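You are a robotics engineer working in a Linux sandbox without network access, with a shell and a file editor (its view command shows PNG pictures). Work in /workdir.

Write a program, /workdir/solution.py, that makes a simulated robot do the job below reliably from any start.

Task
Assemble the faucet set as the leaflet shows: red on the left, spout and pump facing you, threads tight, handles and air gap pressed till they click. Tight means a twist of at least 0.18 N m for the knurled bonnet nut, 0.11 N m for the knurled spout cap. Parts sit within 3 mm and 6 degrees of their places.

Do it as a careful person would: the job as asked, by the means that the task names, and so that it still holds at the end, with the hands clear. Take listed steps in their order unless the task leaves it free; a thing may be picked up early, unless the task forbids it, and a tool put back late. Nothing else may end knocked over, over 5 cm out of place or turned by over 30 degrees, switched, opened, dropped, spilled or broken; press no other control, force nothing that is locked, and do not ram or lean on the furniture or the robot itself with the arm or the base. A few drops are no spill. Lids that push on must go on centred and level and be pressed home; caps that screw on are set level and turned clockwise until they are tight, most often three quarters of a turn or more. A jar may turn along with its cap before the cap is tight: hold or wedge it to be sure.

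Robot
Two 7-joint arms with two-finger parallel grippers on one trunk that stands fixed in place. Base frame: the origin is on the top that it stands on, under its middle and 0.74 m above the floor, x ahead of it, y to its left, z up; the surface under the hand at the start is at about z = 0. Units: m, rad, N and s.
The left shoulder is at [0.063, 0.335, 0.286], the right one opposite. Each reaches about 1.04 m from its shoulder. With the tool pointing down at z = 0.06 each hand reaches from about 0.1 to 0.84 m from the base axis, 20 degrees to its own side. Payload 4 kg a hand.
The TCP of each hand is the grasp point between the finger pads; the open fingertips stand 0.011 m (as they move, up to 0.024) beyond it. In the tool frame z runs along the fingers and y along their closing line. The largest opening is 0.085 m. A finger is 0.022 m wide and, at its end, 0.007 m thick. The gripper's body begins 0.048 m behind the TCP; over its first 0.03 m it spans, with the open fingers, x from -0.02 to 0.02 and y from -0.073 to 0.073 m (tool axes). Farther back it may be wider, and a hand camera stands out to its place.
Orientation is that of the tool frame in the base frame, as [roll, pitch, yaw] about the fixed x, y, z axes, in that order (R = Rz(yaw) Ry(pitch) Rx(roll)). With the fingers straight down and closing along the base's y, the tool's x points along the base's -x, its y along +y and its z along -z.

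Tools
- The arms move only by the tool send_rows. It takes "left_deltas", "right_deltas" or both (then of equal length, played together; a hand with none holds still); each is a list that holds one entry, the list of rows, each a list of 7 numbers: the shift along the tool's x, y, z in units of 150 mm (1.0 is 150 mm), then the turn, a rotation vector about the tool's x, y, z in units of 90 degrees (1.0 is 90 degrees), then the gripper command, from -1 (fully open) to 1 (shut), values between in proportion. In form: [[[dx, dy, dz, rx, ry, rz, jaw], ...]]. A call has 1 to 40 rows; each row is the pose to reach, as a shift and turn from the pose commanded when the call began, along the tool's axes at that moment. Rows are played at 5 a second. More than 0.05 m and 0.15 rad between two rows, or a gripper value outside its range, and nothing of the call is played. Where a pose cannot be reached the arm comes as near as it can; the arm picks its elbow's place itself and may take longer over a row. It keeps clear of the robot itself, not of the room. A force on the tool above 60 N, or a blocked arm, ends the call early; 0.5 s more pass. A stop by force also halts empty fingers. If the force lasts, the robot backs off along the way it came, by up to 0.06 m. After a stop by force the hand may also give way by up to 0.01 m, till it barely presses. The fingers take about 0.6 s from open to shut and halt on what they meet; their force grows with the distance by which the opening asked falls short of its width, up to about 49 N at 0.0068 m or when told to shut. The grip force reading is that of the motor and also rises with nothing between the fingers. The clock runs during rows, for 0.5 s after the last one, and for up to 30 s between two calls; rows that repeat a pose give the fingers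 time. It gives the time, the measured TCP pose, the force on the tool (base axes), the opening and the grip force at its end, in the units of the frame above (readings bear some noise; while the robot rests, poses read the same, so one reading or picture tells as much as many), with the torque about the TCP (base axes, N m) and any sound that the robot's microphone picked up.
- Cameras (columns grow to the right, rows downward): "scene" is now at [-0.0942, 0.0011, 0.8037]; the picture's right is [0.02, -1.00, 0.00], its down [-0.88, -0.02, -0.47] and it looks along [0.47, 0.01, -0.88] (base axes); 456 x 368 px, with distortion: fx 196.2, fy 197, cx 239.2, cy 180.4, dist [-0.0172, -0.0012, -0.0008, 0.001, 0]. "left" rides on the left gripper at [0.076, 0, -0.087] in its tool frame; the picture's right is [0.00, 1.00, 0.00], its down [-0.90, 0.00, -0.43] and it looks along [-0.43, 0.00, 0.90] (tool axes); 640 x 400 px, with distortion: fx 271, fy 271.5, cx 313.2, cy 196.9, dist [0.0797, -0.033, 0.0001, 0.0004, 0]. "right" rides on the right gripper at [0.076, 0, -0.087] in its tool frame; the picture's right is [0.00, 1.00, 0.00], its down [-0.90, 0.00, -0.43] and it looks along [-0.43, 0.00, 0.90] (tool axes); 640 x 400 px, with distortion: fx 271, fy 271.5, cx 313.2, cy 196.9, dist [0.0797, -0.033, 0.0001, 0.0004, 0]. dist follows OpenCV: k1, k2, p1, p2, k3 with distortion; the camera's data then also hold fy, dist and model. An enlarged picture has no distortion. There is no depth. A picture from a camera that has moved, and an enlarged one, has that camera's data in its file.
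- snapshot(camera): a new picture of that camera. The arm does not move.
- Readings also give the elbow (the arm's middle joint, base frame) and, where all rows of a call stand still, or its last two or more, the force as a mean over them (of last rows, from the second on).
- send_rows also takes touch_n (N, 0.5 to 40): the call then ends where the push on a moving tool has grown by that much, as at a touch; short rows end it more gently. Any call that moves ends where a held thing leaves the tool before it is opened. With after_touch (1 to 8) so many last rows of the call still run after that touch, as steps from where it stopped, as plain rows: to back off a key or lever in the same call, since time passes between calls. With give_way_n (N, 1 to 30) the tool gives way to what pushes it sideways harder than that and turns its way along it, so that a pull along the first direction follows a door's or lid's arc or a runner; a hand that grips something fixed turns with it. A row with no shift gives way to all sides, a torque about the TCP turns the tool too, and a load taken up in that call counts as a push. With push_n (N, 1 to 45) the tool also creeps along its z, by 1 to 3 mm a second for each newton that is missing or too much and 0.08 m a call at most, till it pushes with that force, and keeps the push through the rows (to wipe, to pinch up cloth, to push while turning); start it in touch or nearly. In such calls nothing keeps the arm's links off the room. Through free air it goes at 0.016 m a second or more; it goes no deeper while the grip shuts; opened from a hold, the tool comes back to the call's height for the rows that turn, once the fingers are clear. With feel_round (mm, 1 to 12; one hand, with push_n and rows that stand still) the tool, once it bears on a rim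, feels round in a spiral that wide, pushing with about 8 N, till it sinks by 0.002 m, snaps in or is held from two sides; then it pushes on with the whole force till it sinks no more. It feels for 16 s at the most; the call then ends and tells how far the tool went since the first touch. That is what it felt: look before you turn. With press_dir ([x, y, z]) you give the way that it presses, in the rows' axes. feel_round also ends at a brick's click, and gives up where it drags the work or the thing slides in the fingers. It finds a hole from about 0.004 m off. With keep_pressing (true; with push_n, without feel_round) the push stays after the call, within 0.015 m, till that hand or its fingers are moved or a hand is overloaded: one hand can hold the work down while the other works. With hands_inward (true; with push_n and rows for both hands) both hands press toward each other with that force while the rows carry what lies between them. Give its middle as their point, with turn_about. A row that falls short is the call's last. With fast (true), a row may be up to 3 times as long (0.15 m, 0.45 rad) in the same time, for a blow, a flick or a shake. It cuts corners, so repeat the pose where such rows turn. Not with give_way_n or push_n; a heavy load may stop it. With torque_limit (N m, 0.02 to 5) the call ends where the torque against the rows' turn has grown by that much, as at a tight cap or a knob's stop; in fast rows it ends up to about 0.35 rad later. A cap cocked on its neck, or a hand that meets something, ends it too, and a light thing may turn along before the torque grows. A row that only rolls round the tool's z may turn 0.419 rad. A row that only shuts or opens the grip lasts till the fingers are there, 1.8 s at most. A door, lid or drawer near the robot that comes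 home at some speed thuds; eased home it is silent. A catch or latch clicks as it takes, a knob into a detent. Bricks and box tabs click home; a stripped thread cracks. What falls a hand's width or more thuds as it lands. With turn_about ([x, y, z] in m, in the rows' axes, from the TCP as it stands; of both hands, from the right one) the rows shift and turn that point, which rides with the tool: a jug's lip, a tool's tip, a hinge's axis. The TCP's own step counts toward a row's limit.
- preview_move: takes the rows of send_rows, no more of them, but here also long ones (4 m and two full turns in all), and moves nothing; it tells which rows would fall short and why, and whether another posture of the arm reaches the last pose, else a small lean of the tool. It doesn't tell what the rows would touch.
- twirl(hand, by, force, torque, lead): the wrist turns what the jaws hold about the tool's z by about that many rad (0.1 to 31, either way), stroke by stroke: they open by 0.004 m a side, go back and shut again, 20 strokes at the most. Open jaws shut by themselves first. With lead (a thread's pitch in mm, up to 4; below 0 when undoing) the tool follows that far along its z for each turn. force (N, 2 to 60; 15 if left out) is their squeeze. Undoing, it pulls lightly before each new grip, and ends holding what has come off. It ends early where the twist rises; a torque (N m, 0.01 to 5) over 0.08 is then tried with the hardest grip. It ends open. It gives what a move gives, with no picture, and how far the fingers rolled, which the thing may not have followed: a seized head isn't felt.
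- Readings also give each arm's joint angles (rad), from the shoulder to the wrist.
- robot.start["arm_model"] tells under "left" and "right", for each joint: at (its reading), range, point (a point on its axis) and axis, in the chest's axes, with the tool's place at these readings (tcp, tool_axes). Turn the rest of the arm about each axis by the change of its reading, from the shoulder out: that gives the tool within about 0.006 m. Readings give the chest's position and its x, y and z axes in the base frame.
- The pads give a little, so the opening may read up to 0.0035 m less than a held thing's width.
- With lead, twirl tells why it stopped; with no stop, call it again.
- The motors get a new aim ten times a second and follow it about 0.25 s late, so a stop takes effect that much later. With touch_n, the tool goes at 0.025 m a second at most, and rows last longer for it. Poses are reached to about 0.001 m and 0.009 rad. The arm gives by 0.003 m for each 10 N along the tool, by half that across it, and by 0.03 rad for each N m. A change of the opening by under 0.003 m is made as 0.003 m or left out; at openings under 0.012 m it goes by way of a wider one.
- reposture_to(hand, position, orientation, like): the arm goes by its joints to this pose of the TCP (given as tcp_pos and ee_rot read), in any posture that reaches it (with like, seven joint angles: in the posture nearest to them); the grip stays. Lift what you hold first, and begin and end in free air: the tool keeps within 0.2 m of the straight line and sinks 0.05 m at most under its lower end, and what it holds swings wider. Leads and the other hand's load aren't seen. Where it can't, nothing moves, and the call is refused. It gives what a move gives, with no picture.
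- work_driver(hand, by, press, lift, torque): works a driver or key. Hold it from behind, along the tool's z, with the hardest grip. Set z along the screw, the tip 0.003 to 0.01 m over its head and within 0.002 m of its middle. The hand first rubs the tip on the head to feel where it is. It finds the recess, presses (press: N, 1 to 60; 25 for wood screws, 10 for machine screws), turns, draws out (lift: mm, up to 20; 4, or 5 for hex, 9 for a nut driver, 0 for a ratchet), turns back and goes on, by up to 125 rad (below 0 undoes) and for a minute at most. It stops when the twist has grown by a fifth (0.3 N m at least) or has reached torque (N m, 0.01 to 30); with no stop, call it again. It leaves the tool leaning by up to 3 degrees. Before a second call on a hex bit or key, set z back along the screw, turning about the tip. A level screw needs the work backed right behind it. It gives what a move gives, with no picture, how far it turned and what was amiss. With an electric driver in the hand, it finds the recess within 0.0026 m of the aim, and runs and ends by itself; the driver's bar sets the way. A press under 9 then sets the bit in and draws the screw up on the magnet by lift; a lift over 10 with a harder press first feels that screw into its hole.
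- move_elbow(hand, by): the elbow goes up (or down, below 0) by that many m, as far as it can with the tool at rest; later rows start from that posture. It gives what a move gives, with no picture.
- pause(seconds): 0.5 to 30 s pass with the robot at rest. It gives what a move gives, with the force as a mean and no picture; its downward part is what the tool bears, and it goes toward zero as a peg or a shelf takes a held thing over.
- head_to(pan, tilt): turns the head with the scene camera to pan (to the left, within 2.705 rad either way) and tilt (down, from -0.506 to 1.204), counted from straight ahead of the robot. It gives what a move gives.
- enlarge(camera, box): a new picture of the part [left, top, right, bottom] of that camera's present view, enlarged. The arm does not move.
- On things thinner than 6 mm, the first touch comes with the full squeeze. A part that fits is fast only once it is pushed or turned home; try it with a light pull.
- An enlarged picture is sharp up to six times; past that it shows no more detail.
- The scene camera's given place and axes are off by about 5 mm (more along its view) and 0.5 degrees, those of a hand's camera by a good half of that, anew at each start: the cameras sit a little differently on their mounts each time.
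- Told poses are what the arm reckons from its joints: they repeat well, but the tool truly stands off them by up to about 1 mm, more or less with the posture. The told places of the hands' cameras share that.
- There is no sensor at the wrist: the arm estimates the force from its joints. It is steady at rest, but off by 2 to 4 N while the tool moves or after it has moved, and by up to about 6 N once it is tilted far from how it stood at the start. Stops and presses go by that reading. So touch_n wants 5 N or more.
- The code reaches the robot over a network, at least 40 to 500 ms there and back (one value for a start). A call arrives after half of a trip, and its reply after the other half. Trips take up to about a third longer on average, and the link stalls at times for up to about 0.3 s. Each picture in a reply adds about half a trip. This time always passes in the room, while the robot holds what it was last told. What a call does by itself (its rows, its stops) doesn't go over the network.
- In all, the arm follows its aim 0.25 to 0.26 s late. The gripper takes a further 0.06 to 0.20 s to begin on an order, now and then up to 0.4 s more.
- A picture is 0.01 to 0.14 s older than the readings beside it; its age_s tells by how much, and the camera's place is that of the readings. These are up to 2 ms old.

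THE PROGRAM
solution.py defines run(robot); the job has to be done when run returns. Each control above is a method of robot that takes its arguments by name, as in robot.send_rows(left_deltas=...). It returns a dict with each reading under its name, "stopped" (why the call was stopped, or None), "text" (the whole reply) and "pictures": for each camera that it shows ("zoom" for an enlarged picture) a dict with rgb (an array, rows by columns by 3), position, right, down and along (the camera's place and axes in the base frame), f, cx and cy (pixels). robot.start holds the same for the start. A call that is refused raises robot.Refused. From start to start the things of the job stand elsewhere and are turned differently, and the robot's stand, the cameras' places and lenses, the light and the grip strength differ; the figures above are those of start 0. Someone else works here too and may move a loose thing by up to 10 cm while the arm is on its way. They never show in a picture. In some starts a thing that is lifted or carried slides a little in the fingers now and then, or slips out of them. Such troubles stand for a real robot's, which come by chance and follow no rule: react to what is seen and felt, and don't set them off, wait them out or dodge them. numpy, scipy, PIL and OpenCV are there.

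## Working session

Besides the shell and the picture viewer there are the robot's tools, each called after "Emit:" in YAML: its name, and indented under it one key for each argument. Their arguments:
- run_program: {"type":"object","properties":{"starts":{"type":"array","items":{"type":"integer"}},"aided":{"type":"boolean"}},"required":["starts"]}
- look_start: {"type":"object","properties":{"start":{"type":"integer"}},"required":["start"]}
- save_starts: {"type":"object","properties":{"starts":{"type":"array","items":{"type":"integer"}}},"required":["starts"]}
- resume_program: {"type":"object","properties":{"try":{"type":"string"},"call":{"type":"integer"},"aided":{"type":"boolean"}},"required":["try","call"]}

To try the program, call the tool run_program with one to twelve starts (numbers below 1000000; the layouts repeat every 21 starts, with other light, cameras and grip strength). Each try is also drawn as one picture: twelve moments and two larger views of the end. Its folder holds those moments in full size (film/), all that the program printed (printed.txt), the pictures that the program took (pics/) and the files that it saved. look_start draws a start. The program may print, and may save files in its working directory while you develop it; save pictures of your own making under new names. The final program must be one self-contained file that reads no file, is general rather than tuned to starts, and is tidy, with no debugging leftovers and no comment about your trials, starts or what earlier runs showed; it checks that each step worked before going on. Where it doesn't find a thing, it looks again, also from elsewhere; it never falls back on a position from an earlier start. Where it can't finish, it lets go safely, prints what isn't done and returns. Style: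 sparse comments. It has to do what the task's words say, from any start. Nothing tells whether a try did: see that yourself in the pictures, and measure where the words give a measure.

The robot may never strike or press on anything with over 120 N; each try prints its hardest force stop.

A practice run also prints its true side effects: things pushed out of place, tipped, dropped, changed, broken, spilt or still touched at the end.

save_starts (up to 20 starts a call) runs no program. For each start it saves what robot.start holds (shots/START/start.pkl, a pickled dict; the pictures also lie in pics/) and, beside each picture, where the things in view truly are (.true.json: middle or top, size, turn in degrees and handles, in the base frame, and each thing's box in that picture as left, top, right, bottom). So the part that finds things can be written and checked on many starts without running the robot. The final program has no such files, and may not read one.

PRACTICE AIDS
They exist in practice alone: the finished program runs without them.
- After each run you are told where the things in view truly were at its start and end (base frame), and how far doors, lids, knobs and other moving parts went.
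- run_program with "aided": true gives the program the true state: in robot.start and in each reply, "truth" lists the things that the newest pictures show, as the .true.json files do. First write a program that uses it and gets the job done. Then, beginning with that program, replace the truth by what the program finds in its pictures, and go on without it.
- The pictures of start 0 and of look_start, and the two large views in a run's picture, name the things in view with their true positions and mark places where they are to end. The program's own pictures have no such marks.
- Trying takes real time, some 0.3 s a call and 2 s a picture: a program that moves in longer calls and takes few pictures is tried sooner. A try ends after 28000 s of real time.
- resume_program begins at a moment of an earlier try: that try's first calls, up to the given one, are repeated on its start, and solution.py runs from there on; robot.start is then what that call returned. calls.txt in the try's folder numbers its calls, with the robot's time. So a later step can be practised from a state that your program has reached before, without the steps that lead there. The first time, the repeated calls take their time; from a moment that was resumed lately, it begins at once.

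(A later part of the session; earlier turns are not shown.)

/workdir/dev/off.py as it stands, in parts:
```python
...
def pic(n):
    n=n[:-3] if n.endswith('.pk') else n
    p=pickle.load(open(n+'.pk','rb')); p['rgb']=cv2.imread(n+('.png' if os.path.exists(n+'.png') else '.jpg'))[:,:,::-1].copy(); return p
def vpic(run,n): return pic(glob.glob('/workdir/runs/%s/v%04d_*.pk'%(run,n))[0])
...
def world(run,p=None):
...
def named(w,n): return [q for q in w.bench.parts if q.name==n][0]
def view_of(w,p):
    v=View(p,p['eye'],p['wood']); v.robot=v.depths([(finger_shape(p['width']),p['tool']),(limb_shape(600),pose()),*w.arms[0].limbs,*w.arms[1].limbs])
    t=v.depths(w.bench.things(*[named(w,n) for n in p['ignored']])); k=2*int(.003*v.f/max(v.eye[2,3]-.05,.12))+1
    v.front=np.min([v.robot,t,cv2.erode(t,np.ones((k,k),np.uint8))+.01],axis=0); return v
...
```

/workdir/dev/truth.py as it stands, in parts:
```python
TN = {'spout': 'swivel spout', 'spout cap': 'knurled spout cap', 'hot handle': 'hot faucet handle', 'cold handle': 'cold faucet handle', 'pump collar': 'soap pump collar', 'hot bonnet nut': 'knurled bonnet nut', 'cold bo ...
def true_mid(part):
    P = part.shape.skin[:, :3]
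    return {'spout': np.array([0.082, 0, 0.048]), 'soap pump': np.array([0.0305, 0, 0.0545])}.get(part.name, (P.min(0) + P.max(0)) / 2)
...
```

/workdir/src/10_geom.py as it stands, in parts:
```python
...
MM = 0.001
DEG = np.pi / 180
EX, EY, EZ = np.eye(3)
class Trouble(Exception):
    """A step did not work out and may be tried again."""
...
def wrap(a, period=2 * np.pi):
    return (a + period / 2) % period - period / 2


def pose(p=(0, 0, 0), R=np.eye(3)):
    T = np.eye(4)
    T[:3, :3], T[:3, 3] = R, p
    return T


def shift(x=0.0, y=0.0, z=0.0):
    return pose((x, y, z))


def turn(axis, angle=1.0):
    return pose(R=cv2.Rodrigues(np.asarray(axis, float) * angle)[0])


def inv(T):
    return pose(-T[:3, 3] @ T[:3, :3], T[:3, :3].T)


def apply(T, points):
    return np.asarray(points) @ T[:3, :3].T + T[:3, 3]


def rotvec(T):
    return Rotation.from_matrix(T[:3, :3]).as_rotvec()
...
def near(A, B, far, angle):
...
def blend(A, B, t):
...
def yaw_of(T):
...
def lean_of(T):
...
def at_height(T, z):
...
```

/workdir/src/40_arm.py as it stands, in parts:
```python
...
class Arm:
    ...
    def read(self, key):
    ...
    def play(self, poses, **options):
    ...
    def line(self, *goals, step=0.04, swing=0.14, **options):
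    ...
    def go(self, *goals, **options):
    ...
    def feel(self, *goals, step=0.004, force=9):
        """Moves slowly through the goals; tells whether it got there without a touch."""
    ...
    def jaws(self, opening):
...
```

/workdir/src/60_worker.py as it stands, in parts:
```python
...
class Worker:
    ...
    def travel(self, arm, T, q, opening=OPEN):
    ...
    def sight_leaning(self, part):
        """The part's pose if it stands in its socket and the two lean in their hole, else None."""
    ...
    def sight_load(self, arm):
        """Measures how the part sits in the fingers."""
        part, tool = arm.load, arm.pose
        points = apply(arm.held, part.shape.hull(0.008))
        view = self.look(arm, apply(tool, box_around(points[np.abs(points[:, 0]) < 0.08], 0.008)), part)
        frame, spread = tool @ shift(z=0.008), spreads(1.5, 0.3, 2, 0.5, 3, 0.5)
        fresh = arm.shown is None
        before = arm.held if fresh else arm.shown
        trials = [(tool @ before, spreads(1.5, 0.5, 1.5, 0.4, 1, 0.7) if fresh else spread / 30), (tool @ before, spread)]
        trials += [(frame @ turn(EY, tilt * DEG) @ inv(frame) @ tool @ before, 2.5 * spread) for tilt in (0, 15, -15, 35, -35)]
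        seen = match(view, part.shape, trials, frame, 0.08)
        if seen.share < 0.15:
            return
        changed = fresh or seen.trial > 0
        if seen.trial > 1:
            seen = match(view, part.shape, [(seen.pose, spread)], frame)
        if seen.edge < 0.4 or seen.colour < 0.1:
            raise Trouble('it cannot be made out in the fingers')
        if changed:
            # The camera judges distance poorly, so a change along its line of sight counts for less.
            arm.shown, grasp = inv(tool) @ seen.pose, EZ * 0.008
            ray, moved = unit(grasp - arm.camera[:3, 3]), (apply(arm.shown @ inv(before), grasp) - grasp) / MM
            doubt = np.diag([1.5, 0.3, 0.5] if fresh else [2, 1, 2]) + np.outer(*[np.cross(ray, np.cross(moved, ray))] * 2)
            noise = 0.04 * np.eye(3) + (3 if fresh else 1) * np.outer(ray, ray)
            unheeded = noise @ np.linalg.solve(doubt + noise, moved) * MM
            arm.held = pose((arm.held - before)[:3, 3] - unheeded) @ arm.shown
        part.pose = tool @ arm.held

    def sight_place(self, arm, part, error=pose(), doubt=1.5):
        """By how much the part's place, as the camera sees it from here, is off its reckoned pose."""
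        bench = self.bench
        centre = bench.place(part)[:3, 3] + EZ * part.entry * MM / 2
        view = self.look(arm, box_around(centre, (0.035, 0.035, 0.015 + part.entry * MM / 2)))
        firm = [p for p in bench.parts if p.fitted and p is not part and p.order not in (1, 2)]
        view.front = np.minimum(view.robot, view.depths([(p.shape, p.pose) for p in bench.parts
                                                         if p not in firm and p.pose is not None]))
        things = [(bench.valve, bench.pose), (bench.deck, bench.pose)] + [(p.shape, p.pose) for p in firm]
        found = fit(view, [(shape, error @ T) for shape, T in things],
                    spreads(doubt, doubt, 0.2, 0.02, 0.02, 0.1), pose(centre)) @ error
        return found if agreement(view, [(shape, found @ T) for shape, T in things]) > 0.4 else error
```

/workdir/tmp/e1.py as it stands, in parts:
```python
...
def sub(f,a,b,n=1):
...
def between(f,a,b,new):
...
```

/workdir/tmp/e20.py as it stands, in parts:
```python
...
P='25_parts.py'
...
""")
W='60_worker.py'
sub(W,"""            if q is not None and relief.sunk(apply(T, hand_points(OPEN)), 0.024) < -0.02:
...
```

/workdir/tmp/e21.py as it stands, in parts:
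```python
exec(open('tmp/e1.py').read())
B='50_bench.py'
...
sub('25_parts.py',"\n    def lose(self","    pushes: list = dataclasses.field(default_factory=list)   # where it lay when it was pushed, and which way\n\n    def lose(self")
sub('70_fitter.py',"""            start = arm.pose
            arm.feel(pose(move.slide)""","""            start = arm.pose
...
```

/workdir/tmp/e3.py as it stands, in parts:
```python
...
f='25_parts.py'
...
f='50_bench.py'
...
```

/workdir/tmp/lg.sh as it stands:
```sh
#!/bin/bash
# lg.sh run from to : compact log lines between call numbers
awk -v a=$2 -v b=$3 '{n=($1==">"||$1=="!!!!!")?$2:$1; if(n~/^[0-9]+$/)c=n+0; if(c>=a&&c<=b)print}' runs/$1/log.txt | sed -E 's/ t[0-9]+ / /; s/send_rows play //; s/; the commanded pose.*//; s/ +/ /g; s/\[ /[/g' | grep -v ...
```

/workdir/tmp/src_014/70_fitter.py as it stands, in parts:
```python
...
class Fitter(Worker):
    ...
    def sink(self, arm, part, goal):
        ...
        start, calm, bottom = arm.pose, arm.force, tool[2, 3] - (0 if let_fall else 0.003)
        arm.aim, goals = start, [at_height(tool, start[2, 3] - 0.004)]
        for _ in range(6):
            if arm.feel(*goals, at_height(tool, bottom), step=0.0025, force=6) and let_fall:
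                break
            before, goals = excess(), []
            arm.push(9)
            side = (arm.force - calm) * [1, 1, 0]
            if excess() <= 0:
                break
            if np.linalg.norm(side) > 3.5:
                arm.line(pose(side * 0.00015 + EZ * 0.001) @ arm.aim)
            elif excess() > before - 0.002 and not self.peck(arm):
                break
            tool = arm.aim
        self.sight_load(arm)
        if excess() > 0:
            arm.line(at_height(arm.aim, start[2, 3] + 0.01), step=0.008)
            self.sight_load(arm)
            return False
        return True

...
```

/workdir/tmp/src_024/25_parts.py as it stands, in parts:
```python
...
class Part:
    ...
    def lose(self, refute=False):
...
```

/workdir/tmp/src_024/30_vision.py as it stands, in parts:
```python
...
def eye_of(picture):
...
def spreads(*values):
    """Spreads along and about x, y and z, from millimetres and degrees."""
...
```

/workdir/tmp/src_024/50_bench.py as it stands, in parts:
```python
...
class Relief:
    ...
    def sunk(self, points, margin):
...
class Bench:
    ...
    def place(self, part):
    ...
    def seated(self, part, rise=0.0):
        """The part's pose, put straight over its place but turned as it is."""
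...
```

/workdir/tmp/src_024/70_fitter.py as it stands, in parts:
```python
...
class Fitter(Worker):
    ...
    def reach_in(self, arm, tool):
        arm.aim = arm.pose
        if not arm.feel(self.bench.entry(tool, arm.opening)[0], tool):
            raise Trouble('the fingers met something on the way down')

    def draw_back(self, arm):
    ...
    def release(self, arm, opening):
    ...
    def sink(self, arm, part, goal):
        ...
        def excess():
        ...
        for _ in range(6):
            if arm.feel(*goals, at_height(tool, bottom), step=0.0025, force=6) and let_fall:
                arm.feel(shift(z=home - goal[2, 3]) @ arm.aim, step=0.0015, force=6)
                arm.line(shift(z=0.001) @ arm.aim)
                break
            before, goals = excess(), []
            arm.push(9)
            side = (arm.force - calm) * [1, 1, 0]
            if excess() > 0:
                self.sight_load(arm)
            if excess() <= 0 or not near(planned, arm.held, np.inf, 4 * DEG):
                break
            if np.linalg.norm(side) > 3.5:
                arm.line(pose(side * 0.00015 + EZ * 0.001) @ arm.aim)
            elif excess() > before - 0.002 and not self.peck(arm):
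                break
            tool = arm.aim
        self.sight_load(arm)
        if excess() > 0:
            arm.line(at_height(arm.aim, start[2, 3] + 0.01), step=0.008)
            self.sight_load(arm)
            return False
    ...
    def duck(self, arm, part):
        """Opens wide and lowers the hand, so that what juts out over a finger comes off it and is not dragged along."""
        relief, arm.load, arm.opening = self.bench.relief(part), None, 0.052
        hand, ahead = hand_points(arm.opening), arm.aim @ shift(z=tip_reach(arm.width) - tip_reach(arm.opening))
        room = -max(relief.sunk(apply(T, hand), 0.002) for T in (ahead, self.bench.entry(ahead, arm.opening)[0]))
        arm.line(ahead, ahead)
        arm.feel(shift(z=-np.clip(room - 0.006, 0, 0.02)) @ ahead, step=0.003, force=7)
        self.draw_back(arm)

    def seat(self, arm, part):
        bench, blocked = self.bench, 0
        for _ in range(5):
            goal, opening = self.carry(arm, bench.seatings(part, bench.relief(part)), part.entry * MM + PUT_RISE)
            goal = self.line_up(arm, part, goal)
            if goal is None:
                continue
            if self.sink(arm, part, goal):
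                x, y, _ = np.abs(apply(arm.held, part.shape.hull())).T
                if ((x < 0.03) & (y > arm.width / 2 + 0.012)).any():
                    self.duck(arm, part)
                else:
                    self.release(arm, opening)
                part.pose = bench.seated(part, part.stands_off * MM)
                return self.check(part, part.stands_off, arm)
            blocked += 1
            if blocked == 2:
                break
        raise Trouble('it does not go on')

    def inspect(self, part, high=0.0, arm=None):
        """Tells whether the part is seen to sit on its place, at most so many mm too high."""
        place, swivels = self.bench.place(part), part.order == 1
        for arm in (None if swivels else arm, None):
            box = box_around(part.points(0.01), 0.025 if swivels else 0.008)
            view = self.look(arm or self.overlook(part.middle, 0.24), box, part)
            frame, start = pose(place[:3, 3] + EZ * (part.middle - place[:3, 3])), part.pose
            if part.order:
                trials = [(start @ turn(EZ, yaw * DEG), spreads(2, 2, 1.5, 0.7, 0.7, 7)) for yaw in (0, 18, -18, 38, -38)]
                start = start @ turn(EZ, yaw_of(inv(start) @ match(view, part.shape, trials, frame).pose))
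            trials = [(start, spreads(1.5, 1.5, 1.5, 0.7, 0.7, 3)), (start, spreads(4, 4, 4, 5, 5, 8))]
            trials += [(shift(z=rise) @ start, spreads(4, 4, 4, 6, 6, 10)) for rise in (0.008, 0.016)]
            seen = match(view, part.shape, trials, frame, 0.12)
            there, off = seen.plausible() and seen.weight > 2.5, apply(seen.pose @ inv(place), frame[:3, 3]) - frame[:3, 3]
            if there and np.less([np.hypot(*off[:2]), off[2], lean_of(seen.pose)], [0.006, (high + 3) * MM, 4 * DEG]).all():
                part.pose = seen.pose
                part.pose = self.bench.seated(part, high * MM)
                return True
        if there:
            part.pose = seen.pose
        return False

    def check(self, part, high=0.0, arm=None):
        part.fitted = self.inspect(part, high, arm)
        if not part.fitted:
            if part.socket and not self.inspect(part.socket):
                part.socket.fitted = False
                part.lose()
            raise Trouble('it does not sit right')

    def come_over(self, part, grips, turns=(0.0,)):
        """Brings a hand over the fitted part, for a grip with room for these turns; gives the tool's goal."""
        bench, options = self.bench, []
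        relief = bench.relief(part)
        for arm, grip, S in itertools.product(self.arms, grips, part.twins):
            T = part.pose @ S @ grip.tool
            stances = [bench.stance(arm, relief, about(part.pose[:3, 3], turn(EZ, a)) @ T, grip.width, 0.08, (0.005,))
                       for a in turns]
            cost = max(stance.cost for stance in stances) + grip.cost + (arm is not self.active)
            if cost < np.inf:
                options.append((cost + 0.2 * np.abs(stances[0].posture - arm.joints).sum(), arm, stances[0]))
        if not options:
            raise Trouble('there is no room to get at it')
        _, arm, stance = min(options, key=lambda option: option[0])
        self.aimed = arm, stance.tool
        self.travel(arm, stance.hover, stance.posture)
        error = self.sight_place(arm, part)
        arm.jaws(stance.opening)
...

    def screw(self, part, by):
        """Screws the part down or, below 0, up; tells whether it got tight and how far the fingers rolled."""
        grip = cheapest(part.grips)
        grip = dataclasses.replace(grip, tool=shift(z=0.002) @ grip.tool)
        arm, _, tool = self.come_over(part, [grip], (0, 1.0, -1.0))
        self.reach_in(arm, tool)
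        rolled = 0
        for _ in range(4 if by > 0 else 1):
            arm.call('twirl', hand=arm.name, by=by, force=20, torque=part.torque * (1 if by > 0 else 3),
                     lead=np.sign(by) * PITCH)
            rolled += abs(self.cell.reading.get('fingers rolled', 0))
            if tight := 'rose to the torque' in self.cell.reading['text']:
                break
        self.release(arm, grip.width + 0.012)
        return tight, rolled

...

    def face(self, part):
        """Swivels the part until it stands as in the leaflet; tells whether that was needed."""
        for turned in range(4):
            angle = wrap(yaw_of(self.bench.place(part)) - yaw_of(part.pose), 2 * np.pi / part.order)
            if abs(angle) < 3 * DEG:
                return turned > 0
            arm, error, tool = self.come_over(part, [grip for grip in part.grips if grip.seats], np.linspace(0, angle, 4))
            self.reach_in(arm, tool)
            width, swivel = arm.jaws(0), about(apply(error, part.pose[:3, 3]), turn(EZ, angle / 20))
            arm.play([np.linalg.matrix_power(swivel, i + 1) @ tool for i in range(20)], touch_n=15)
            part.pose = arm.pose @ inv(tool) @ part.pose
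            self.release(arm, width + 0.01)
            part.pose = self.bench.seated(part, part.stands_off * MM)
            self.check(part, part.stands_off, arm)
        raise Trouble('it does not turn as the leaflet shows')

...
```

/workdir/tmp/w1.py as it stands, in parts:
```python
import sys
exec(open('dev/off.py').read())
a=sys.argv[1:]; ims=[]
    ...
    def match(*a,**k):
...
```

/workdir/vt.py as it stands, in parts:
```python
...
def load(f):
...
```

View /workdir/tmp/a.png

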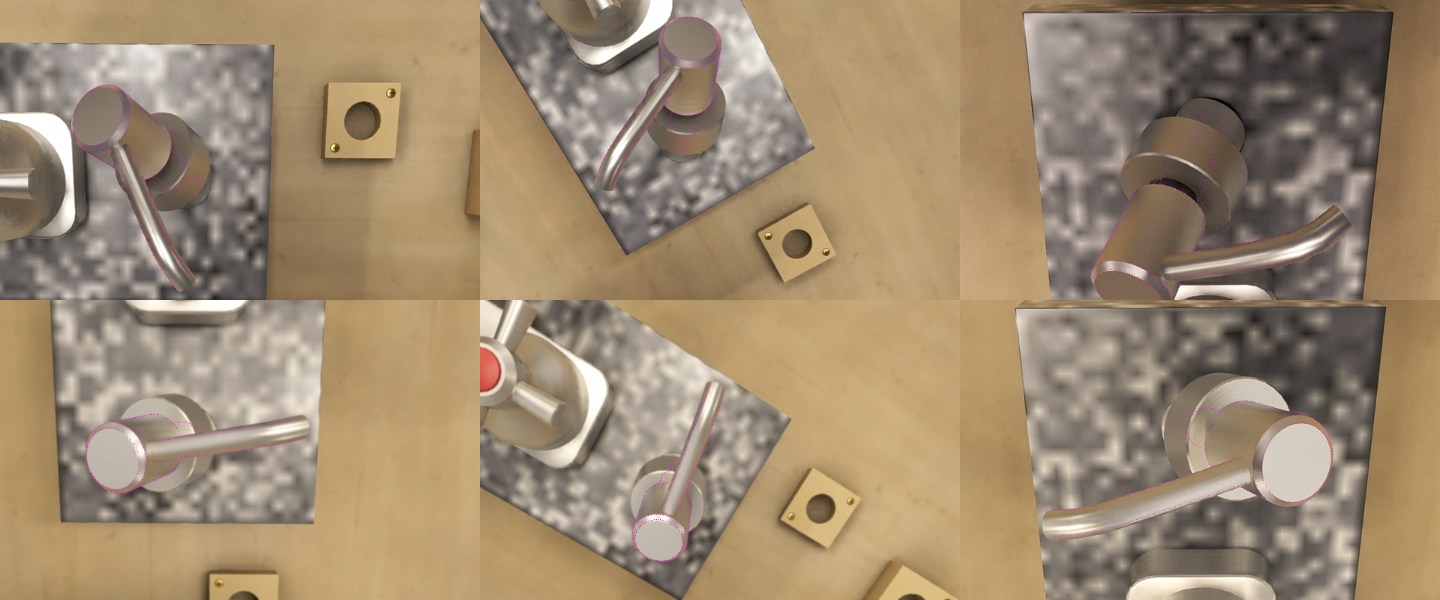

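```bash
cd /workdir && cat > tmp/ed.py <<'EOF'
exec(open('tmp/e1.py').read())
F='70_fitter.py'
# 4
sub(F,"""        if excess() > 0:
            arm.line(at_height(arm.aim, start[2, 3] + 0.01), step=0.008)
            self.sight_load(arm)
            return False
        return True
""","""        if excess() <= 0:
            return True
        arm.aim = arm.pose
        if not arm.feel(at_height(arm.aim, start[2, 3] + 0.01), force=20) and part.torque:
            # It has caught its thread, and so is on.
            arm.line(stop)
            return True
        self.sight_load(arm)
        return False
""")
sub(F,"        arm.aim = arm.pose\n        if not arm.feel(at_height(arm.aim, start","        arm.aim = stop = arm.pose\n        if not arm.feel(at_height(arm.aim, start")
# 1
sub(F,"""        arm.feel(shift(z=-np.clip(room - 0.006, 0, 0.02)) @ ahead, step=0.003, force=7)
        self.draw_back(arm)
""","""        arm.feel(shift(z=-np.clip(room - 0.002, 0, 0.02)) @ ahead, step=0.003, force=7)
        ways = [arm.aim @ shift(z=-far) for far in (0.09, 0.07, 0.05, 0.035)]
        arm.feel(next((T for T in ways if relief.sunk(apply(T, hand), 0.002) < 0), ways[-1]))
""")
# 2
between(F,"    def check(self, part","    def screw(self",'''    def check(self, part, high=0.0, arm=None):
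        part.fitted = self.inspect(part, high, arm)
        if not part.fitted:
            raise Trouble('it does not sit right')

    def come_over(self, part, grips, way=()):
        """Brings a hand over the fitted part, for a grip with room to lead it that way; gives the tool's goal."""
        bench, options = self.bench, []
        relief = bench.relief(part)
        for arm, grip, S in itertools.product(self.arms, grips, part.twins):
            stances = [bench.stance(arm, relief, T @ S @ grip.tool, grip.width, 0.08, (0.005,)) for T in (part.pose, *way)]
            cost = max(stance.cost for stance in stances) + grip.cost + (arm is not self.active)
            if cost < np.inf:
                options.append((cost + 0.2 * np.abs(stances[0].posture - arm.joints).sum(), arm, stances[0]))
        if not options:
            raise Trouble('there is no room to get at it')
        _, arm, stance = min(options, key=lambda option: option[0])
        self.aimed = arm, stance.tool
        self.travel(arm, stance.hover, stance.posture)
        error = self.sight_place(arm, part)
        arm.jaws(stance.opening)
        arm.go(shift(z=0.005) @ error @ stance.entry, step=0.02)
        return arm, error, error @ stance.tool

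''')
sub(F,"self.come_over(part, [grip], (0, 1.0, -1.0))","self.come_over(part, [grip], [part.pose @ turn(EZ, angle) for angle in (1, -1)])")
between(F,"    def face(self, part):","        for _ in range(5):\n            if part.fitted:",'''    def guide(self, part, *goals):
        """Takes hold of the part where it sits and leads it through the goals."""
        way = [blend(a, b, t) for a, b in zip((part.pose, *goals), goals) for t in np.linspace(0.05, 1, 20)]
        arm, error, tool = self.come_over(part, [grip for grip in part.grips if grip.seats], way[::-7])
        self.reach_in(arm, tool)
        width, grip = arm.jaws(0), inv(error @ part.pose) @ tool
        arm.play([error @ T @ grip for T in way], touch_n=15)
        part.pose = arm.pose @ inv(grip)
        self.release(arm, width + 0.01)
        part.pose = self.bench.seated(part, part.stands_off * MM)
        self.check(part, part.stands_off, arm)

    def face(self, part):
        """Swivels the part until it stands as in the leaflet; tells whether that was needed."""
        for turned in range(4):
            angle = wrap(yaw_of(self.bench.place(part)) - yaw_of(part.pose), 2 * np.pi / part.order)
            if abs(angle) < 3 * DEG:
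                return turned > 0
            self.guide(part, part.pose @ turn(EZ, angle))
        raise Trouble('it does not turn as the leaflet shows')

    def mend_socket(self, part):
        """Sees to it that the part's socket still sits in its hole; if the two lean there, leads them upright."""
        bench, socket = self.bench, part.socket
        socket.fitted = socket.fitted and self.inspect(socket)
        if socket.fitted:
            return
        if part.pose is None or near(part.pose, bench.place(part), 0.05, np.inf):
            part.lose()
            part.pose = self.sight_leaning(part)
        if part.pose is None or not near(part.pose, bench.place(part), 0.05, np.inf):
            return self.install(socket)
        socket.pose = bench.place(socket)
        rise = max(part.pose[2, 3] - bench.place(part)[2, 3] - 0.005, 0)
        self.guide(part, bench.seated(part, rise), bench.seated(part, 0.002))
        self.check(socket)

    def install(self, part):
        if part.fitted and part.order == 1:
            self.check(part)
        if part.socket and part.handled and not (part.fitted and part.socket.fitted):
            self.mend_socket(part)
''')
# 3
W='60_worker.py'
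sub(W,"""        seen = match(view, part.shape, trials, frame, 0.08)
        if seen.share < 0.15:
            return
        changed = fresh or seen.trial > 0
        if seen.trial > 1:
            seen = match(view, part.shape, [(seen.pose, spread)], frame)
""","""        seen = match(view, part.shape, trials, frame, 0.08)
        if seen.share < 0.15:
            return
        changed = fresh or seen.trial > 0
        if seen.trial > 1:
            seen = match(view, part.shape, [(seen.pose, spread)], frame)
""")
EOF
python3 tmp/ed.py; cat tmp/l2.py | head -40; grep -n "come_over\|def face\|'face'\|duck" dev/*.py | cut -c1-200; for r in 124 133 136; do grep -A12 '===== pump collar' runs/024_start$r/log.txt >/dev/null; grep -E 'inspect True' runs/024_start$r/log.txt | tail -4 | cut -c1-120; done
```

```text
import re,glob,numpy as np
rows=[]
for f in glob.glob('runs/02[0-4]_*/log.txt'):
    job=''
    for l in open(f):
        if l.startswith('====='): job=l[6:l.index(' real')]
        m=re.match(r'(\d+) load w\S+ moved \[(.*?)\] \[(.*?)\]\s+like (.*?) err\[(.*?)\] lean (\d+)/(\d+)',l)
        if m:
            mv,rv,err=[np.array(m.group(i).split(),float) for i in (2,3,5)]
            e,c,s,w,_=m.group(4).split(' / ')[-1].split()
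            rows.append((float(w[1:]),float(e),float(s),job,f[5:17],m.group(1),np.linalg.norm(mv),np.linalg.norm(rv),np.linalg.norm(err),int(m.group(6)),int(m.group(7))))
big=[r for r in rows if r[7]>5 or r[6]>4]
print(len(rows),len(big))
for r in sorted(big):
    if r[0]<4.3 or abs(r[9]-r[10])>4: print('w%.1f e%.2f s%.2f %s %s %s mv%.0f rot%.0f err%.0f lean %d/%d'%r)
print('weak unchanged',[(r[0],r[3][-5:],abs(r[9]-r[10])) for r in sorted(rows) if r[0]<3 and r not in big])
dev/trace.py:59:traced(Fitter, 'duck', lambda w, r, a, p: 'tilt %.0f tcp z %.0f' % (tilt(a.pose), a.pose[2, 3] / MM))
438 inspect True like 0.96 0.96 1.00 w10.1 #0 / 0.96 0.96 1.00 w10.0 #0 off [-0.9  3.   1.6] lean 0.3 yaw 0.2 TRUE [   0
480 inspect True like 0.99 0.93 0.51 w6.6 #0 off [ 2.  -0.9  1.2] lean 0.1 yaw 104.7 TRUE [   0. -178.  116.] yaw -40.0 
536 inspect True like 0.99 1.00 1.00 w11.1 #0 off [-0.4  2.   0.1] lean 0.4 yaw 90.3 TRUE [  0. 179.  84.] yaw -127.0 ti
573 inspect True like 0.99 0.99 1.00 w10.2 #0 off [ 0.7 -1.7  0.8] lean 0.3 yaw 45.0 TRUE [   0. -178.  112.] yaw 29.0 t
403 inspect True like 0.97 0.99 1.00 w10.7 #0 / 0.97 0.99 1.00 w10.7 #0 off [-2.4 -2.5  1.4] lean 0.3 yaw -90.1 TRUE [  
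444 inspect True like 0.97 0.98 1.00 w8.9 #0 off [ 1.9 -1.8  0.8] lean 0.2 yaw 30.2 TRUE [   0. -178.  116.] yaw -113.0 
490 inspect True like 0.98 1.00 0.93 w9.8 #0 off [ 0.3  0.3 -0.3] lean 0.3 yaw 134.7 TRUE [ -1. 179.  84.] yaw 89.0 tilt
519 inspect True like 0.97 1.00 1.00 w9.6 #0 off [-1.3 -2.   0.5] lean 0.1 yaw 74.7 TRUE [   0. -178.  112.] yaw -48.0 t
661 inspect True like 0.97 1.00 1.00 w9.3 #0 / 0.97 1.00 1.00 w9.3 #0 off [-0.1  1.4 -2.8] lean 0.1 yaw 8.4 TRUE [-30. 1
676 inspect True like 0.89 1.00 1.00 w8.3 #0 / 0.90 1.00 1.00 w8.4 #0 off [-0.4  0.2 -2.4] lean 0.2 yaw -1.7 TRUE [-31. 
680 inspect True like 0.96 1.00 0.74 w8.1 #0 / 0.96 1.00 0.74 w8.2 #0 off [-0.9  0.5 -2. ] lean 0.7 yaw -0.2 TRUE [-82. 
684 inspect True like 0.89 1.00 1.00 w8.4 #0 / 0.90 1.00 1.00 w8.4 #0 off [-0.4  0.3 -2.3] lean 0.2 yaw -1.7 TRUE [-31. 
```

```bash
cd /workdir && nproc && grep -n "sight_load" -A14 dev/trace.py | head -50; grep -n "def true_mid" -B2 -A14 dev/truth.py; grep -n "pickle.dump" -B8 dev/trace.py | cut -c1-260
```

```text
2
72:_sl = Worker.sight_load
73:def sight_load(w, a):
74-    h = a.held; M.clear()
75-    try: _sl(w, a)
76-    finally:
77-        D = a.held @ inv(h); c = apply(h, a.load.shape.hull().mean(0))
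78-        say(w.cell.n, 'load w%.1f moved %s %s ' % (a.width / MM, (apply(D, c) - c) / MM, rotvec(D) / DEG), lk(), truth_of(w, a.load)[1])
79:Worker.sight_load = sight_load
80-_acall = Arm.call
81-def acall(a, name, aim=None, **k):
82-    before = a.pose
83-    try: return _acall(a, name, aim, **k)
84-    finally:
85-        if name == 'twirl' or 'push_n' in k or ('touch_n' in k and sys._getframe(4).f_code.co_name in ('sink', 'press')):
86-            say('   ', 'twirl' if name == 'twirl' else 'push' if 'push_n' in k else 'feel', 'went', (a.pose - before)[:3, 3] / MM, 'tip %.1f' % ((a.pose[2, 3] - tip_reach(max(a.width, 0))) / MM),
87-                'foot %.1f' % ((a.pose @ a.held)[2, 3] / MM) if a.load else '', 'F', a.read('wrist_force'), a.read('wrist_torque') * 100)
88-Arm.call = acall
89-_inst = Fitter.install
90-def install(w, part):
91-    w.job = part.name; say('=====', part.name, 'real %.0f' % (time.time() - T0))
92-    try: _inst(w, part)
93-    except Trouble as e: say('!!!!!', w.cell.n, part.name, e); raise
1-TN = {'spout': 'swivel spout', 'spout cap': 'knurled spout cap', 'hot handle': 'hot faucet handle', 'cold handle': 'cold faucet handle', 'pump collar': 'soap pump collar', 'hot bonnet nut': 'knurled bonnet nut', 'cold bonnet nut': 'knurled bonnet nut'}
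2:def true_mid(part):
3-    P = part.shape.skin[:, :3]
4-    return {'spout': np.array([0.082, 0, 0.048]), 'soap pump': np.array([0.0305, 0, 0.0545])}.get(part.name, (P.min(0) + P.max(0)) / 2)
5-def true_pose(part, t):
6-    yaw = t['yaw'] * DEG
7-    if part.name == 'spout': R = turn(EZ, yaw - np.pi / 2) @ turn(EY, t['tilt'] * DEG)
8-    elif part.name == 'soap pump': R = turn(EZ, yaw - np.pi / 2) if t['tilt'] < 45 else turn(EZ, yaw + np.pi) @ turn(EY, 7.5 * DEG) @ turn(EX, -np.pi / 2)
9-    else: R = turn(EZ, yaw)
10-    return pose(t['centre']) @ R @ pose(-true_mid(part))
11-def true_parts(parts, things):
12-    for part in parts:
13-        l = sorted([t for t in things if t['name'] == TN.get(part.name, part.name)], key=lambda t: -t['centre'][1] * part.place[0])
14-        if l and not (part.name == 'cold bonnet nut' and len(l) == 1): part.pose = true_pose(part, l[0])
15-    sp = [t for t in things if t['name'] == 'swivel spout'][0]['centre']
16-    return shift(round(sp[0] - 0.071, 3), sp[1] + 0.385)
23-_look = Worker.look
24-def look(w, arm, points, *ignored):
25-    v = _look(w, arm, points, *ignored); c = w.cell
26-    why = sys._getframe(1 + (sys._getframe(1).f_code.co_name == '<listcomp>')).f_code.co_name
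27-    n = 'v%04d_%s' % (c.n, why); p = dict(c.last)
28-    cv2.imwrite(n + '.jpg', p.pop('rgb')[:, :, ::-1], [cv2.IMWRITE_JPEG_QUALITY, 97, cv2.IMWRITE_JPEG_SAMPLING_FACTOR, cv2.IMWRITE_JPEG_SAMPLING_FACTOR_444])
29-    p.update(cam=arm.name, tool=arm.pose, width=arm.width, truth=c.reading.get('truth'), deck=w.bench.pose, eye=v.eye, wood=c.wood[arm.name], joints=[a.joints for a in w.arms],
30-             parts={q.name: (q.pose, q.fitted) for q in w.bench.parts}, job=getattr(w, 'job', None), load=arm.load and arm.load.name, held=arm.held, shown=arm.shown, clutter=np.packbits([w.bench.bare, w.bench.cluttered]) if why in ('spot', 'scans', 'confirm
31:    pickle.dump(p, open(n + '.pk', 'wb'))
```

```bash
cd /workdir && cat > tmp/sl.py <<'EOF'
import sys,inspect,textwrap,re
exec(open('dev/off.py').read())
from multiprocessing import Pool
src=open('src/60_worker.py').read(); src=textwrap.dedent(src[src.index('    def sight_load'):src.index('    def sight_place')])
def variant(*subs):
    s=src
    for a,b in subs: assert a in s,a; s=s.replace(a,b)
    d={}; exec(s,globals(),d); return d['sight_load']
V={'old':variant(),
   'y1':variant(('spreads(1.5, 0.3, 2,','spreads(1.5, 1, 2,'),('spreads(1.5, 0.5, 1.5,','spreads(1.5, 1, 1.5,')),
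   'y1.5':variant(('spreads(1.5, 0.3, 2,','spreads(1.5, 1.3, 2,'),('spreads(1.5, 0.5, 1.5,','spreads(1.5, 1.5, 1.5,'),('2.5 * spread','spreads(4, 1.3, 5, 1.2, 7.5, 1.2)'))}
def one(f):
    run=f.split('/')[1]; p=pic(f); w=world(run,p); part=named(w,p['load']); v=view_of(w,p); w.look=lambda *a:v
    t=[t for t in p['truth'] or [] if t['name']==TN.get(part.name,part.name)]
    if not t: return
    out=[]
    for k,fn in V.items():
        class A: pass
        a=A(); a.load,a.pose,a.held,a.shown,a.camera=part,p['tool'],p['held'],p['shown'],inv(p['tool'])@eye_of(p)
        log=[]; m0=match
        def mm(*x,**kw):
            r=m0(*x,**kw); log.append(r); return r
        globals()['match']=mm
        try: fn(w,a); bad=0
        except Trouble: bad=1
        globals()['match']=m0
        T=a.pose@a.held; tt=min(t,key=lambda x:np.linalg.norm(apply(T,true_mid(part))-x['centre']))
        e=(apply(T,true_mid(part))-tt['centre'])/MM@p['tool'][:3,:3]
        out.append((bad,log[0].trial,log[-1].weight,log[-1].edge,*e,lean_of(T)/DEG-tt['tilt']))
    return f[5:-14],part.name,p['shown'] is None,np.array(out)
fs=sorted(glob.glob('runs/024_*/v*_sight_load.pk'))
with Pool(2) as P: R=[r for r in P.map(one,fs,chunksize=20) if r]
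pickle.dump(R,open('tmp/sl.pk','wb'))
X=np.array([r[3] for r in R]); print(X.shape)
for i,k in enumerate(V):
    x=X[:,i]; print(k,'bad',x[:,0].sum(),'trial>0',(x[:,1]>0).sum(),'trial>1',(x[:,1]>1).sum(),'w %.2f e %.3f'%(x[:,2].mean(),x[:,3].mean()),'rms',np.sqrt((x[:,4:]**2).mean(0)),'lean>3',(np.abs(x[:,7])>3).sum(),'lean>6',(np.abs(x[:,7])>6).sum())
for r in R:
    if np.abs(r[3][:,7]).max()>4 or np.ptp(r[3][:,5])>1.2: print(r[0],r[1],r[2],*['| #%d w%.1f y%.1f l%.0f'%(x[1],x[2],x[5],x[7]) for x in r[3]])
EOF
OMP_NUM_THREADS=1 timeout 575 python3 tmp/sl.py 2>&1 | tail -50
```

```text
(715, 3, 8)
old bad 0.0 trial>0 268 trial>1 95 w 8.10 e 0.943 rms [1.81 1.45 1.27 3.85] lean>3 24 lean>6 19
y1 bad 0.0 trial>0 249 trial>1 36 w 8.18 e 0.949 rms [1.66 1.51 1.05 2.83] lean>3 18 lean>6 9
y1.5 bad 0.0 trial>0 246 trial>1 29 w 8.19 e 0.949 rms [1.7  1.53 1.19 2.83] lean>3 18 lean>6 9
024_start124/v0301 spout cap False | #5 w2.3 y0.4 l32 | #1 w3.8 y3.1 l0 | #1 w3.9 y3.1 l1
024_start125/v0385 cold handle True | #0 w4.2 y1.4 l0 | #0 w10.3 y3.1 l1 | #0 w11.0 y3.5 l1
024_start132/v0249 hot bonnet nut False | #4 w5.9 y3.3 l18 | #1 w7.0 y3.4 l1 | #1 w8.0 y3.9 l1
024_start132/v0261 hot bonnet nut False | #6 w5.2 y3.7 l28 | #1 w7.3 y3.8 l1 | #1 w8.0 y4.2 l1
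024_start132/v0265 hot bonnet nut False | #1 w6.7 y3.6 l-7 | #1 w7.0 y3.7 l-6 | #1 w7.0 y3.7 l-6
024_start132/v0269 hot bonnet nut False | #1 w7.2 y3.8 l-6 | #1 w7.3 y3.8 l-6 | #1 w7.1 y3.8 l-6
024_start132/v0273 hot bonnet nut False | #0 w6.6 y3.6 l-6 | #0 w6.6 y3.6 l-6 | #0 w6.6 y3.6 l-6
024_start132/v0276 hot bonnet nut False | #0 w6.1 y3.5 l-5 | #0 w6.1 y3.5 l-5 | #0 w6.1 y3.5 l-5
024_start132/v0393 spout cap True | #6 w1.8 y-0.4 l31 | #2 w5.4 y3.1 l-0 | #0 w5.4 y3.1 l-1
024_start132/v0414 spout cap False | #4 w4.5 y3.9 l-1 | #4 w4.7 y4.0 l-1 | #2 w3.9 y4.1 l-13
024_start132/v0437 spout cap True | #2 w3.6 y2.9 l-6 | #2 w4.2 y3.5 l-2 | #2 w4.1 y3.3 l-3
024_start132/v0447 spout cap False | #2 w3.7 y-0.7 l-11 | #1 w3.7 y-0.7 l-12 | #1 w3.7 y-0.7 l-13
024_start132/v0453 spout cap False | #6 w3.5 y2.8 l24 | #1 w4.0 y3.7 l-6 | #1 w4.0 y3.7 l-6
024_start132/v0459 spout cap False | #2 w3.9 y-0.5 l-33 | #1 w3.7 y-0.6 l-33 | #1 w3.8 y-0.5 l-33
024_start132/v0463 spout cap False | #2 w4.3 y-0.2 l-32 | #1 w4.2 y-0.3 l-33 | #1 w4.1 y-0.2 l-33
024_start132/v0467 spout cap False | #2 w3.9 y-0.3 l-32 | #1 w3.9 y-0.3 l-33 | #1 w3.6 y-0.4 l-33
024_start132/v0472 spout cap False | #2 w3.6 y-0.4 l-27 | #2 w3.7 y-0.4 l-26 | #2 w3.7 y-0.4 l-26
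024_start132/v0782 soap pump False | #4 w3.9 y-0.2 l6 | #4 w3.9 y-0.3 l5 | #4 w3.9 y-0.3 l5
024_start133/v0080 hot cartridge False | #2 w4.4 y1.8 l2 | #2 w6.9 y3.0 l0 | #1 w6.8 y3.0 l0
024_start133/v0814 soap pump False | #5 w0.7 y-2.5 l31 | #0 w0.6 y-0.9 l-1 | #5 w0.6 y-2.9 l31
024_start136/v0109 cold cartridge True | #0 w5.4 y-0.5 l-3 | #2 w6.9 y-1.8 l1 | #2 w6.9 y-1.8 l1
024_start136/v0113 cold cartridge False | #4 w5.0 y-2.5 l-3 | #2 w6.5 y-3.9 l1 | #1 w5.2 y-2.6 l-2
024_start136/v0313 spout True | #0 w7.0 y-2.3 l1 | #0 w11.4 y-3.7 l1 | #0 w11.5 y-4.0 l1
024_start136/v0364 spout cap False | #5 w4.8 y-3.0 l-1 | #4 w2.7 y-2.5 l-34 | #5 w5.0 y-3.2 l-1
024_start141/v0257 spout True | #0 w6.5 y-1.4 l1 | #0 w10.8 y-2.8 l1 | #0 w11.3 y-3.3 l1
024_start141/v0290 spout cap True | #3 w2.5 y-2.1 l19 | #0 w3.7 y-3.1 l0 | #0 w4.0 y-3.5 l0
024_start142/v0622 soap pump False | #2 w5.0 y-0.1 l6 | #2 w4.9 y-0.1 l6 | #3 w4.9 y-0.1 l6
024_start143/v0279 spout True | #0 w7.6 y1.1 l-1 | #0 w8.4 y2.5 l-1 | #0 w11.8 y2.6 l-1
024_start143/v0312 spout cap True | #6 w2.2 y0.9 l31 | #2 w5.7 y4.0 l1 | #0 w5.5 y3.9 l0
024_start143/v0441 air gap cap True | #4 w3.7 y1.5 l15 | #0 w6.2 y2.2 l0 | #0 w6.4 y2.5 l0
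```

```bash
cd /workdir && cat > tmp/sl2.py <<'EOF'
exec(open('dev/off.py').read())
R=pickle.load(open('tmp/sl.pk','rb'))
for run in sys.argv[1:]:
    print(run)
    for r in R:
        if run in r[0]:
            p=pickle.load(open('runs/%s_sight_load.pk'%r[0],'rb')); x=r[3][2]
            print(r[0][-4:],r[1][-10:],p['cam'][0],'F' if r[2] else ' ','heldy %.1f'%(p['held'][1,3]/MM),'err',x[4:7].round(1),'w%.0f'%x[2],'yaw %.0f tilt %.0f'%(yaw_of(p['tool'])/DEG,180-lean_of(p['tool'])/DEG),'z%.0f'%(p['tool'][2,3]/MM),'wd%.1f'%(p['width']/MM), 'cx %.0f f %.0f age %s'%(p['cx'],p['f'],p.get('age_s')))
EOF
python3 tmp/sl2.py start141 | head -48
```

```text
start141
0074  cartridge r F heldy -0.0 err [ 1.8 -0.8 -0.1] w7 yaw 0 tilt 0 z95 wd14.0 cx 289 f 718 age 0.027
0078  cartridge r   heldy -0.5 err [-0.5 -1.6 -0.7] w6 yaw 135 tilt 1 z235 wd14.0 cx 292 f 722 age 0.045
0082  cartridge r   heldy -0.9 err [-1.3 -1.4  0.4] w7 yaw 135 tilt 1 z179 wd14.0 cx 295 f 714 age 0.023
0086  cartridge r   heldy -1.0 err [-1.4 -0.9  0.2] w6 yaw 135 tilt 0 z149 wd14.0 cx 295 f 709 age 0.034
0106  cartridge l F heldy -0.1 err [-2.3  1.   1.2] w8 yaw 60 tilt 15 z99 wd14.0 cx 309 f 653 age 0.024
0110  cartridge l   heldy -0.7 err [-2.2  0.3  1.1] w8 yaw 89 tilt 16 z238 wd14.0 cx 309 f 657 age 0.03
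0114  cartridge l   heldy -1.0 err [-2.3  0.6  1.7] w8 yaw 90 tilt 16 z183 wd14.0 cx 311 f 653 age 0.021
0118  cartridge l   heldy -0.5 err [-2.4  0.6  1.1] w7 yaw 89 tilt 17 z155 wd14.0 cx 309 f 650 age 0.021
0135 deck plate l F heldy -0.1 err [-1.4  1.2  0.2] w9 yaw 37 tilt 0 z62 wd56.0 cx 309 f 322 age 0.036
0139 deck plate l   heldy 0.3 err [-1.5 -0.1 -0.4] w9 yaw 90 tilt 0 z263 wd56.0 cx 308 f 321 age 0.044
0143 deck plate l   heldy 0.3 err [-1.7  0.8  0.4] w8 yaw 90 tilt 1 z208 wd56.0 cx 308 f 321 age 0.032
0147 deck plate l   heldy 0.3 err [-0.9  0.5  0.5] w6 yaw 90 tilt 0 z173 wd56.0 cx 308 f 321 age 0.027
0151 deck plate l   heldy 0.3 err [-1.9  0.7 -0.3] w7 yaw 90 tilt 0 z172 wd56.0 cx 308 f 321 age 0.02
0155 deck plate l   heldy 0.3 err [-1.6 -0.2 -0.2] w10 yaw 90 tilt 0 z107 wd56.0 cx 308 f 321 age 0.038
0172 bonnet nut l F heldy -0.0 err [-1.1  0.5 -0. ] w8 yaw 45 tilt 0 z65 wd40.9 cx 306 f 743 age 0.041
0177 bonnet nut l   heldy 0.6 err [-1.3 -0.5  0.5] w9 yaw 165 tilt 0 z242 wd40.9 cx 302 f 743 age 0.047
0181 bonnet nut l   heldy -0.1 err [-1.1 -0.2  0.6] w7 yaw 165 tilt 0 z189 wd40.9 cx 306 f 748 age 0.049
0185 bonnet nut l   heldy -0.1 err [-1.3 -0.4  0.1] w6 yaw 165 tilt 1 z141 wd40.9 cx 306 f 748 age 0.041
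0216 bonnet nut r F heldy 0.1 err [ 0.5 -4.3  0.2] w8 yaw -120 tilt 0 z65 wd40.3 cx 284 f 751 age 0.017
0220 bonnet nut r   heldy -3.5 err [-0.4 -2.9  0.4] w8 yaw -136 tilt 1 z244 wd40.3 cx 306 f 751 age 0.022
0224 bonnet nut r   heldy -3.9 err [-0.2 -2.8  0.1] w8 yaw -136 tilt 2 z189 wd40.3 cx 307 f 757 age 0.023
0228 bonnet nut r   heldy -3.8 err [-0.1 -3.5 -0.6] w6 yaw -136 tilt 1 z141 wd40.3 cx 307 f 747 age 0.026
0257 spout r F heldy -0.2 err [ 0.6 -3.3  2.4] w11 yaw -90 tilt 3 z121 wd38.0 cx 111 f 452 age 0.029
0261 spout r   heldy -1.6 err [ 0.5 -3.8  1.3] w11 yaw -89 tilt 0 z310 wd38.0 cx 115 f 448 age 0.017
0265 spout r   heldy -2.8 err [ 1.3 -4.   0.3] w11 yaw -90 tilt 1 z256 wd38.0 cx 123 f 442 age 0.032
0269 spout r   heldy -2.8 err [ 0.7 -4.3  0.7] w9 yaw -90 tilt 1 z176 wd38.0 cx 123 f 442 age 0.043
0290 spout cap r F heldy 0.0 err [-1.  -3.5  0.3] w4 yaw -150 tilt 0 z64 wd36.7 cx 282 f 757 age 0.027
0294 spout cap r   heldy -2.1 err [ 2.  -0.5  0.5] w4 yaw 15 tilt 18 z263 wd36.7 cx 294 f 784 age 0.037
0298 spout cap r   heldy -0.5 err [ 2.6 -0.4 -0.6] w4 yaw 30 tilt 2 z264 wd36.7 cx 286 f 746 age 0.016
0302 spout cap r   heldy -0.2 err [ 3.6 -0.5 -3.7] w5 yaw 30 tilt 0 z206 wd36.7 cx 283 f 726 age 0.04
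0306 spout cap r   heldy -0.4 err [ 3.6 -0.3 -3.5] w5 yaw 30 tilt 1 z199 wd36.4 cx 284 f 726 age 0.044
0368 spout cap r   heldy -0.3 err [ 3.1 -0.2 -2.5] w5 yaw 30 tilt 1 z198 wd36.0 cx 283 f 726 age 0.017
0438 spout cap r   heldy -0.3 err [ 2.8 -0.1 -2.3] w5 yaw 30 tilt 2 z197 wd36.0 cx 283 f 726 age 0.015
0440 spout cap r   heldy -0.1 err [ 3.5 -0.4 -3.7] w5 yaw 30 tilt 1 z199 wd36.4 cx 282 f 721 age 0.041
```

```bash
cd /workdir && tmp/lg.sh 024_start141 205 272 'XXXX' 170 | grep -E 'sight_place|load|sink|confirm' ; cat > tmp/sl3.py <<'EOF'
exec(open('dev/off.py').read())
for n in (74,86,216,220,228,257,290,294,298):
    p=vpic('024_start141',n); C=inv(p['tool'])@eye_of(p); print(n,C[:3,3]/MM,rotvec(C)/DEG,np.round(p['joints'][1],2))
EOF
python3 tmp/sl3.py
```

```text
206 confirm True like 0.88 0.95 1.00 w6.9 #0 err[3.1 -2.6 -0.1] lean 0/0
210 confirm True like 0.89 0.97 1.00 w7.4 #0 err[2.9 -2.4 -0.2] lean 0/0
216 load w40.3 moved [-0.2 -3.3 0.9] [1.3 -0.7 0.2] like 0.67 0.96 0.94 w4.0 #3 / 0.92 0.99 0.93 w7.7 #0 err[3.1 -2.2 -0.5] lean 1/0
220 load w40.3 moved [-0.5 -0.4 -0.4] [0.1 -0.3 0. ] like 0.92 0.95 0.91 w7.8 #1 err[2.2 -1.7 -0.4] lean 0/1
221 sight_place shift [3.6 -2.6 -0. ] 0.62
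224 load w40.3 moved [0.2 0.1 -1. ] [-0. 0.6 -0. ] like 0.94 0.92 0.92 w7.9 #1 err[2.1 -2. -0. ] lean 0/1
225 sight_place shift [3.6 -2.4 -0. ] 0.58
228 load w40.3 moved [0. 0. -0.] [0. 0. 0.] like 0.88 0.96 0.71 w5.8 #0 err[2.5 -2.5 0.5] lean 0/0
228 sink True tilt 1 off [-0.9 -0.1 4.5] F [-1.9 0.2 9.9] TRUE [0. -100. 124.] yaw 34.0 tilt 0 z [0.115, 0.133]
235 sight_place shift [2.7 -2.7 -0.1] 0.75
247 confirm True like 0.89 0.98 0.99 w8.6 #0 err[3.9 -1.3 -0.5] lean 3/3
251 confirm True like 0.88 0.99 0.98 w9.0 #0 err[3.9 -0.8 -0.5] lean 3/3
257 load w38.0 moved [-0.2 -1.5 0.2] [0. 0.8 0.8] like 0.69 0.95 0.65 w6.4 #0 err[1.6 -0. -2.9] lean 3/2
261 load w38.0 moved [0.5 -2.1 -0.8] [-1.2 -0.7 -0.9] like 0.98 0.99 0.64 w11.9 #2 / 0.97 0.99 0.63 w12.0 #0 err[3.7 -0.8 -0.7] lean 1/1
262 sight_place shift [3.5 -1.1 -0. ] 0.73
265 load w38.0 moved [0. 0. 0.] [0. 0. 0.] like 0.92 1.00 0.64 w11.1 #0 err[4. -1.3 -0.3] lean 0/0
266 sight_place shift [3.6 -1. 0. ] 0.60
269 load w38.0 moved [0. 0. 0.] [0. 0. 0.] like 0.87 0.98 0.53 w9.2 #0 err[4.3 -0.7 -0.6] lean 0/0
269 sink True tilt 1 off [0.6 0.2 -0.7] F [-0.1 1.1 6.8] TRUE [-82. -0. 152.] yaw -90.0 tilt 0 z [0.104, 0.2]
74 [ 77.87   0.65 -85.44] [-20.07 -19.89  88.44] [ 0.44  0.56  0.18  1.87 -0.15  0.72 -0.16]
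86 [ 74.6    0.66 -85.58] [-20.07 -20.13  88.43] [ 0.36  0.41 -0.38  1.95  0.21  0.82  1.49]
216 [ 76.18  -1.75 -85.  ] [-19.85 -20.06  88.38] [-0.55  0.72  0.52  1.78 -0.48  0.77 -0.79]
220 [ 75.85  -1.89 -85.4 ] [-19.9  -20.1   88.45] [ 0.6   0.09  0.56  2.   -0.06  1.09 -2.38]
228 [ 75.5   -1.41 -86.1 ] [-19.79 -20.04  88.33] [ 0.51  0.28  0.52  2.19 -0.22  0.74 -2.2 ]
257 [ 77.09  -1.38 -85.71] [-19.8  -19.95  88.39] [-0.52  0.66  0.01  1.56 -0.03  0.88 -1.02]
290 [ 75.89  -1.45 -85.35] [-19.98 -20.13  88.39] [-0.21  0.89  0.1   1.27 -0.09  0.98 -2.3 ]
294 [ 77.9    0.99 -86.69] [-19.97 -19.83  88.62] [-0.05  0.41 -0.61  1.62  0.16  1.49 -0.32]
298 [ 77.46   1.41 -85.6 ] [-20.08 -19.95  88.44] [-0.2   0.17 -0.68  1.87  0.11  1.18 -0.  ]
```

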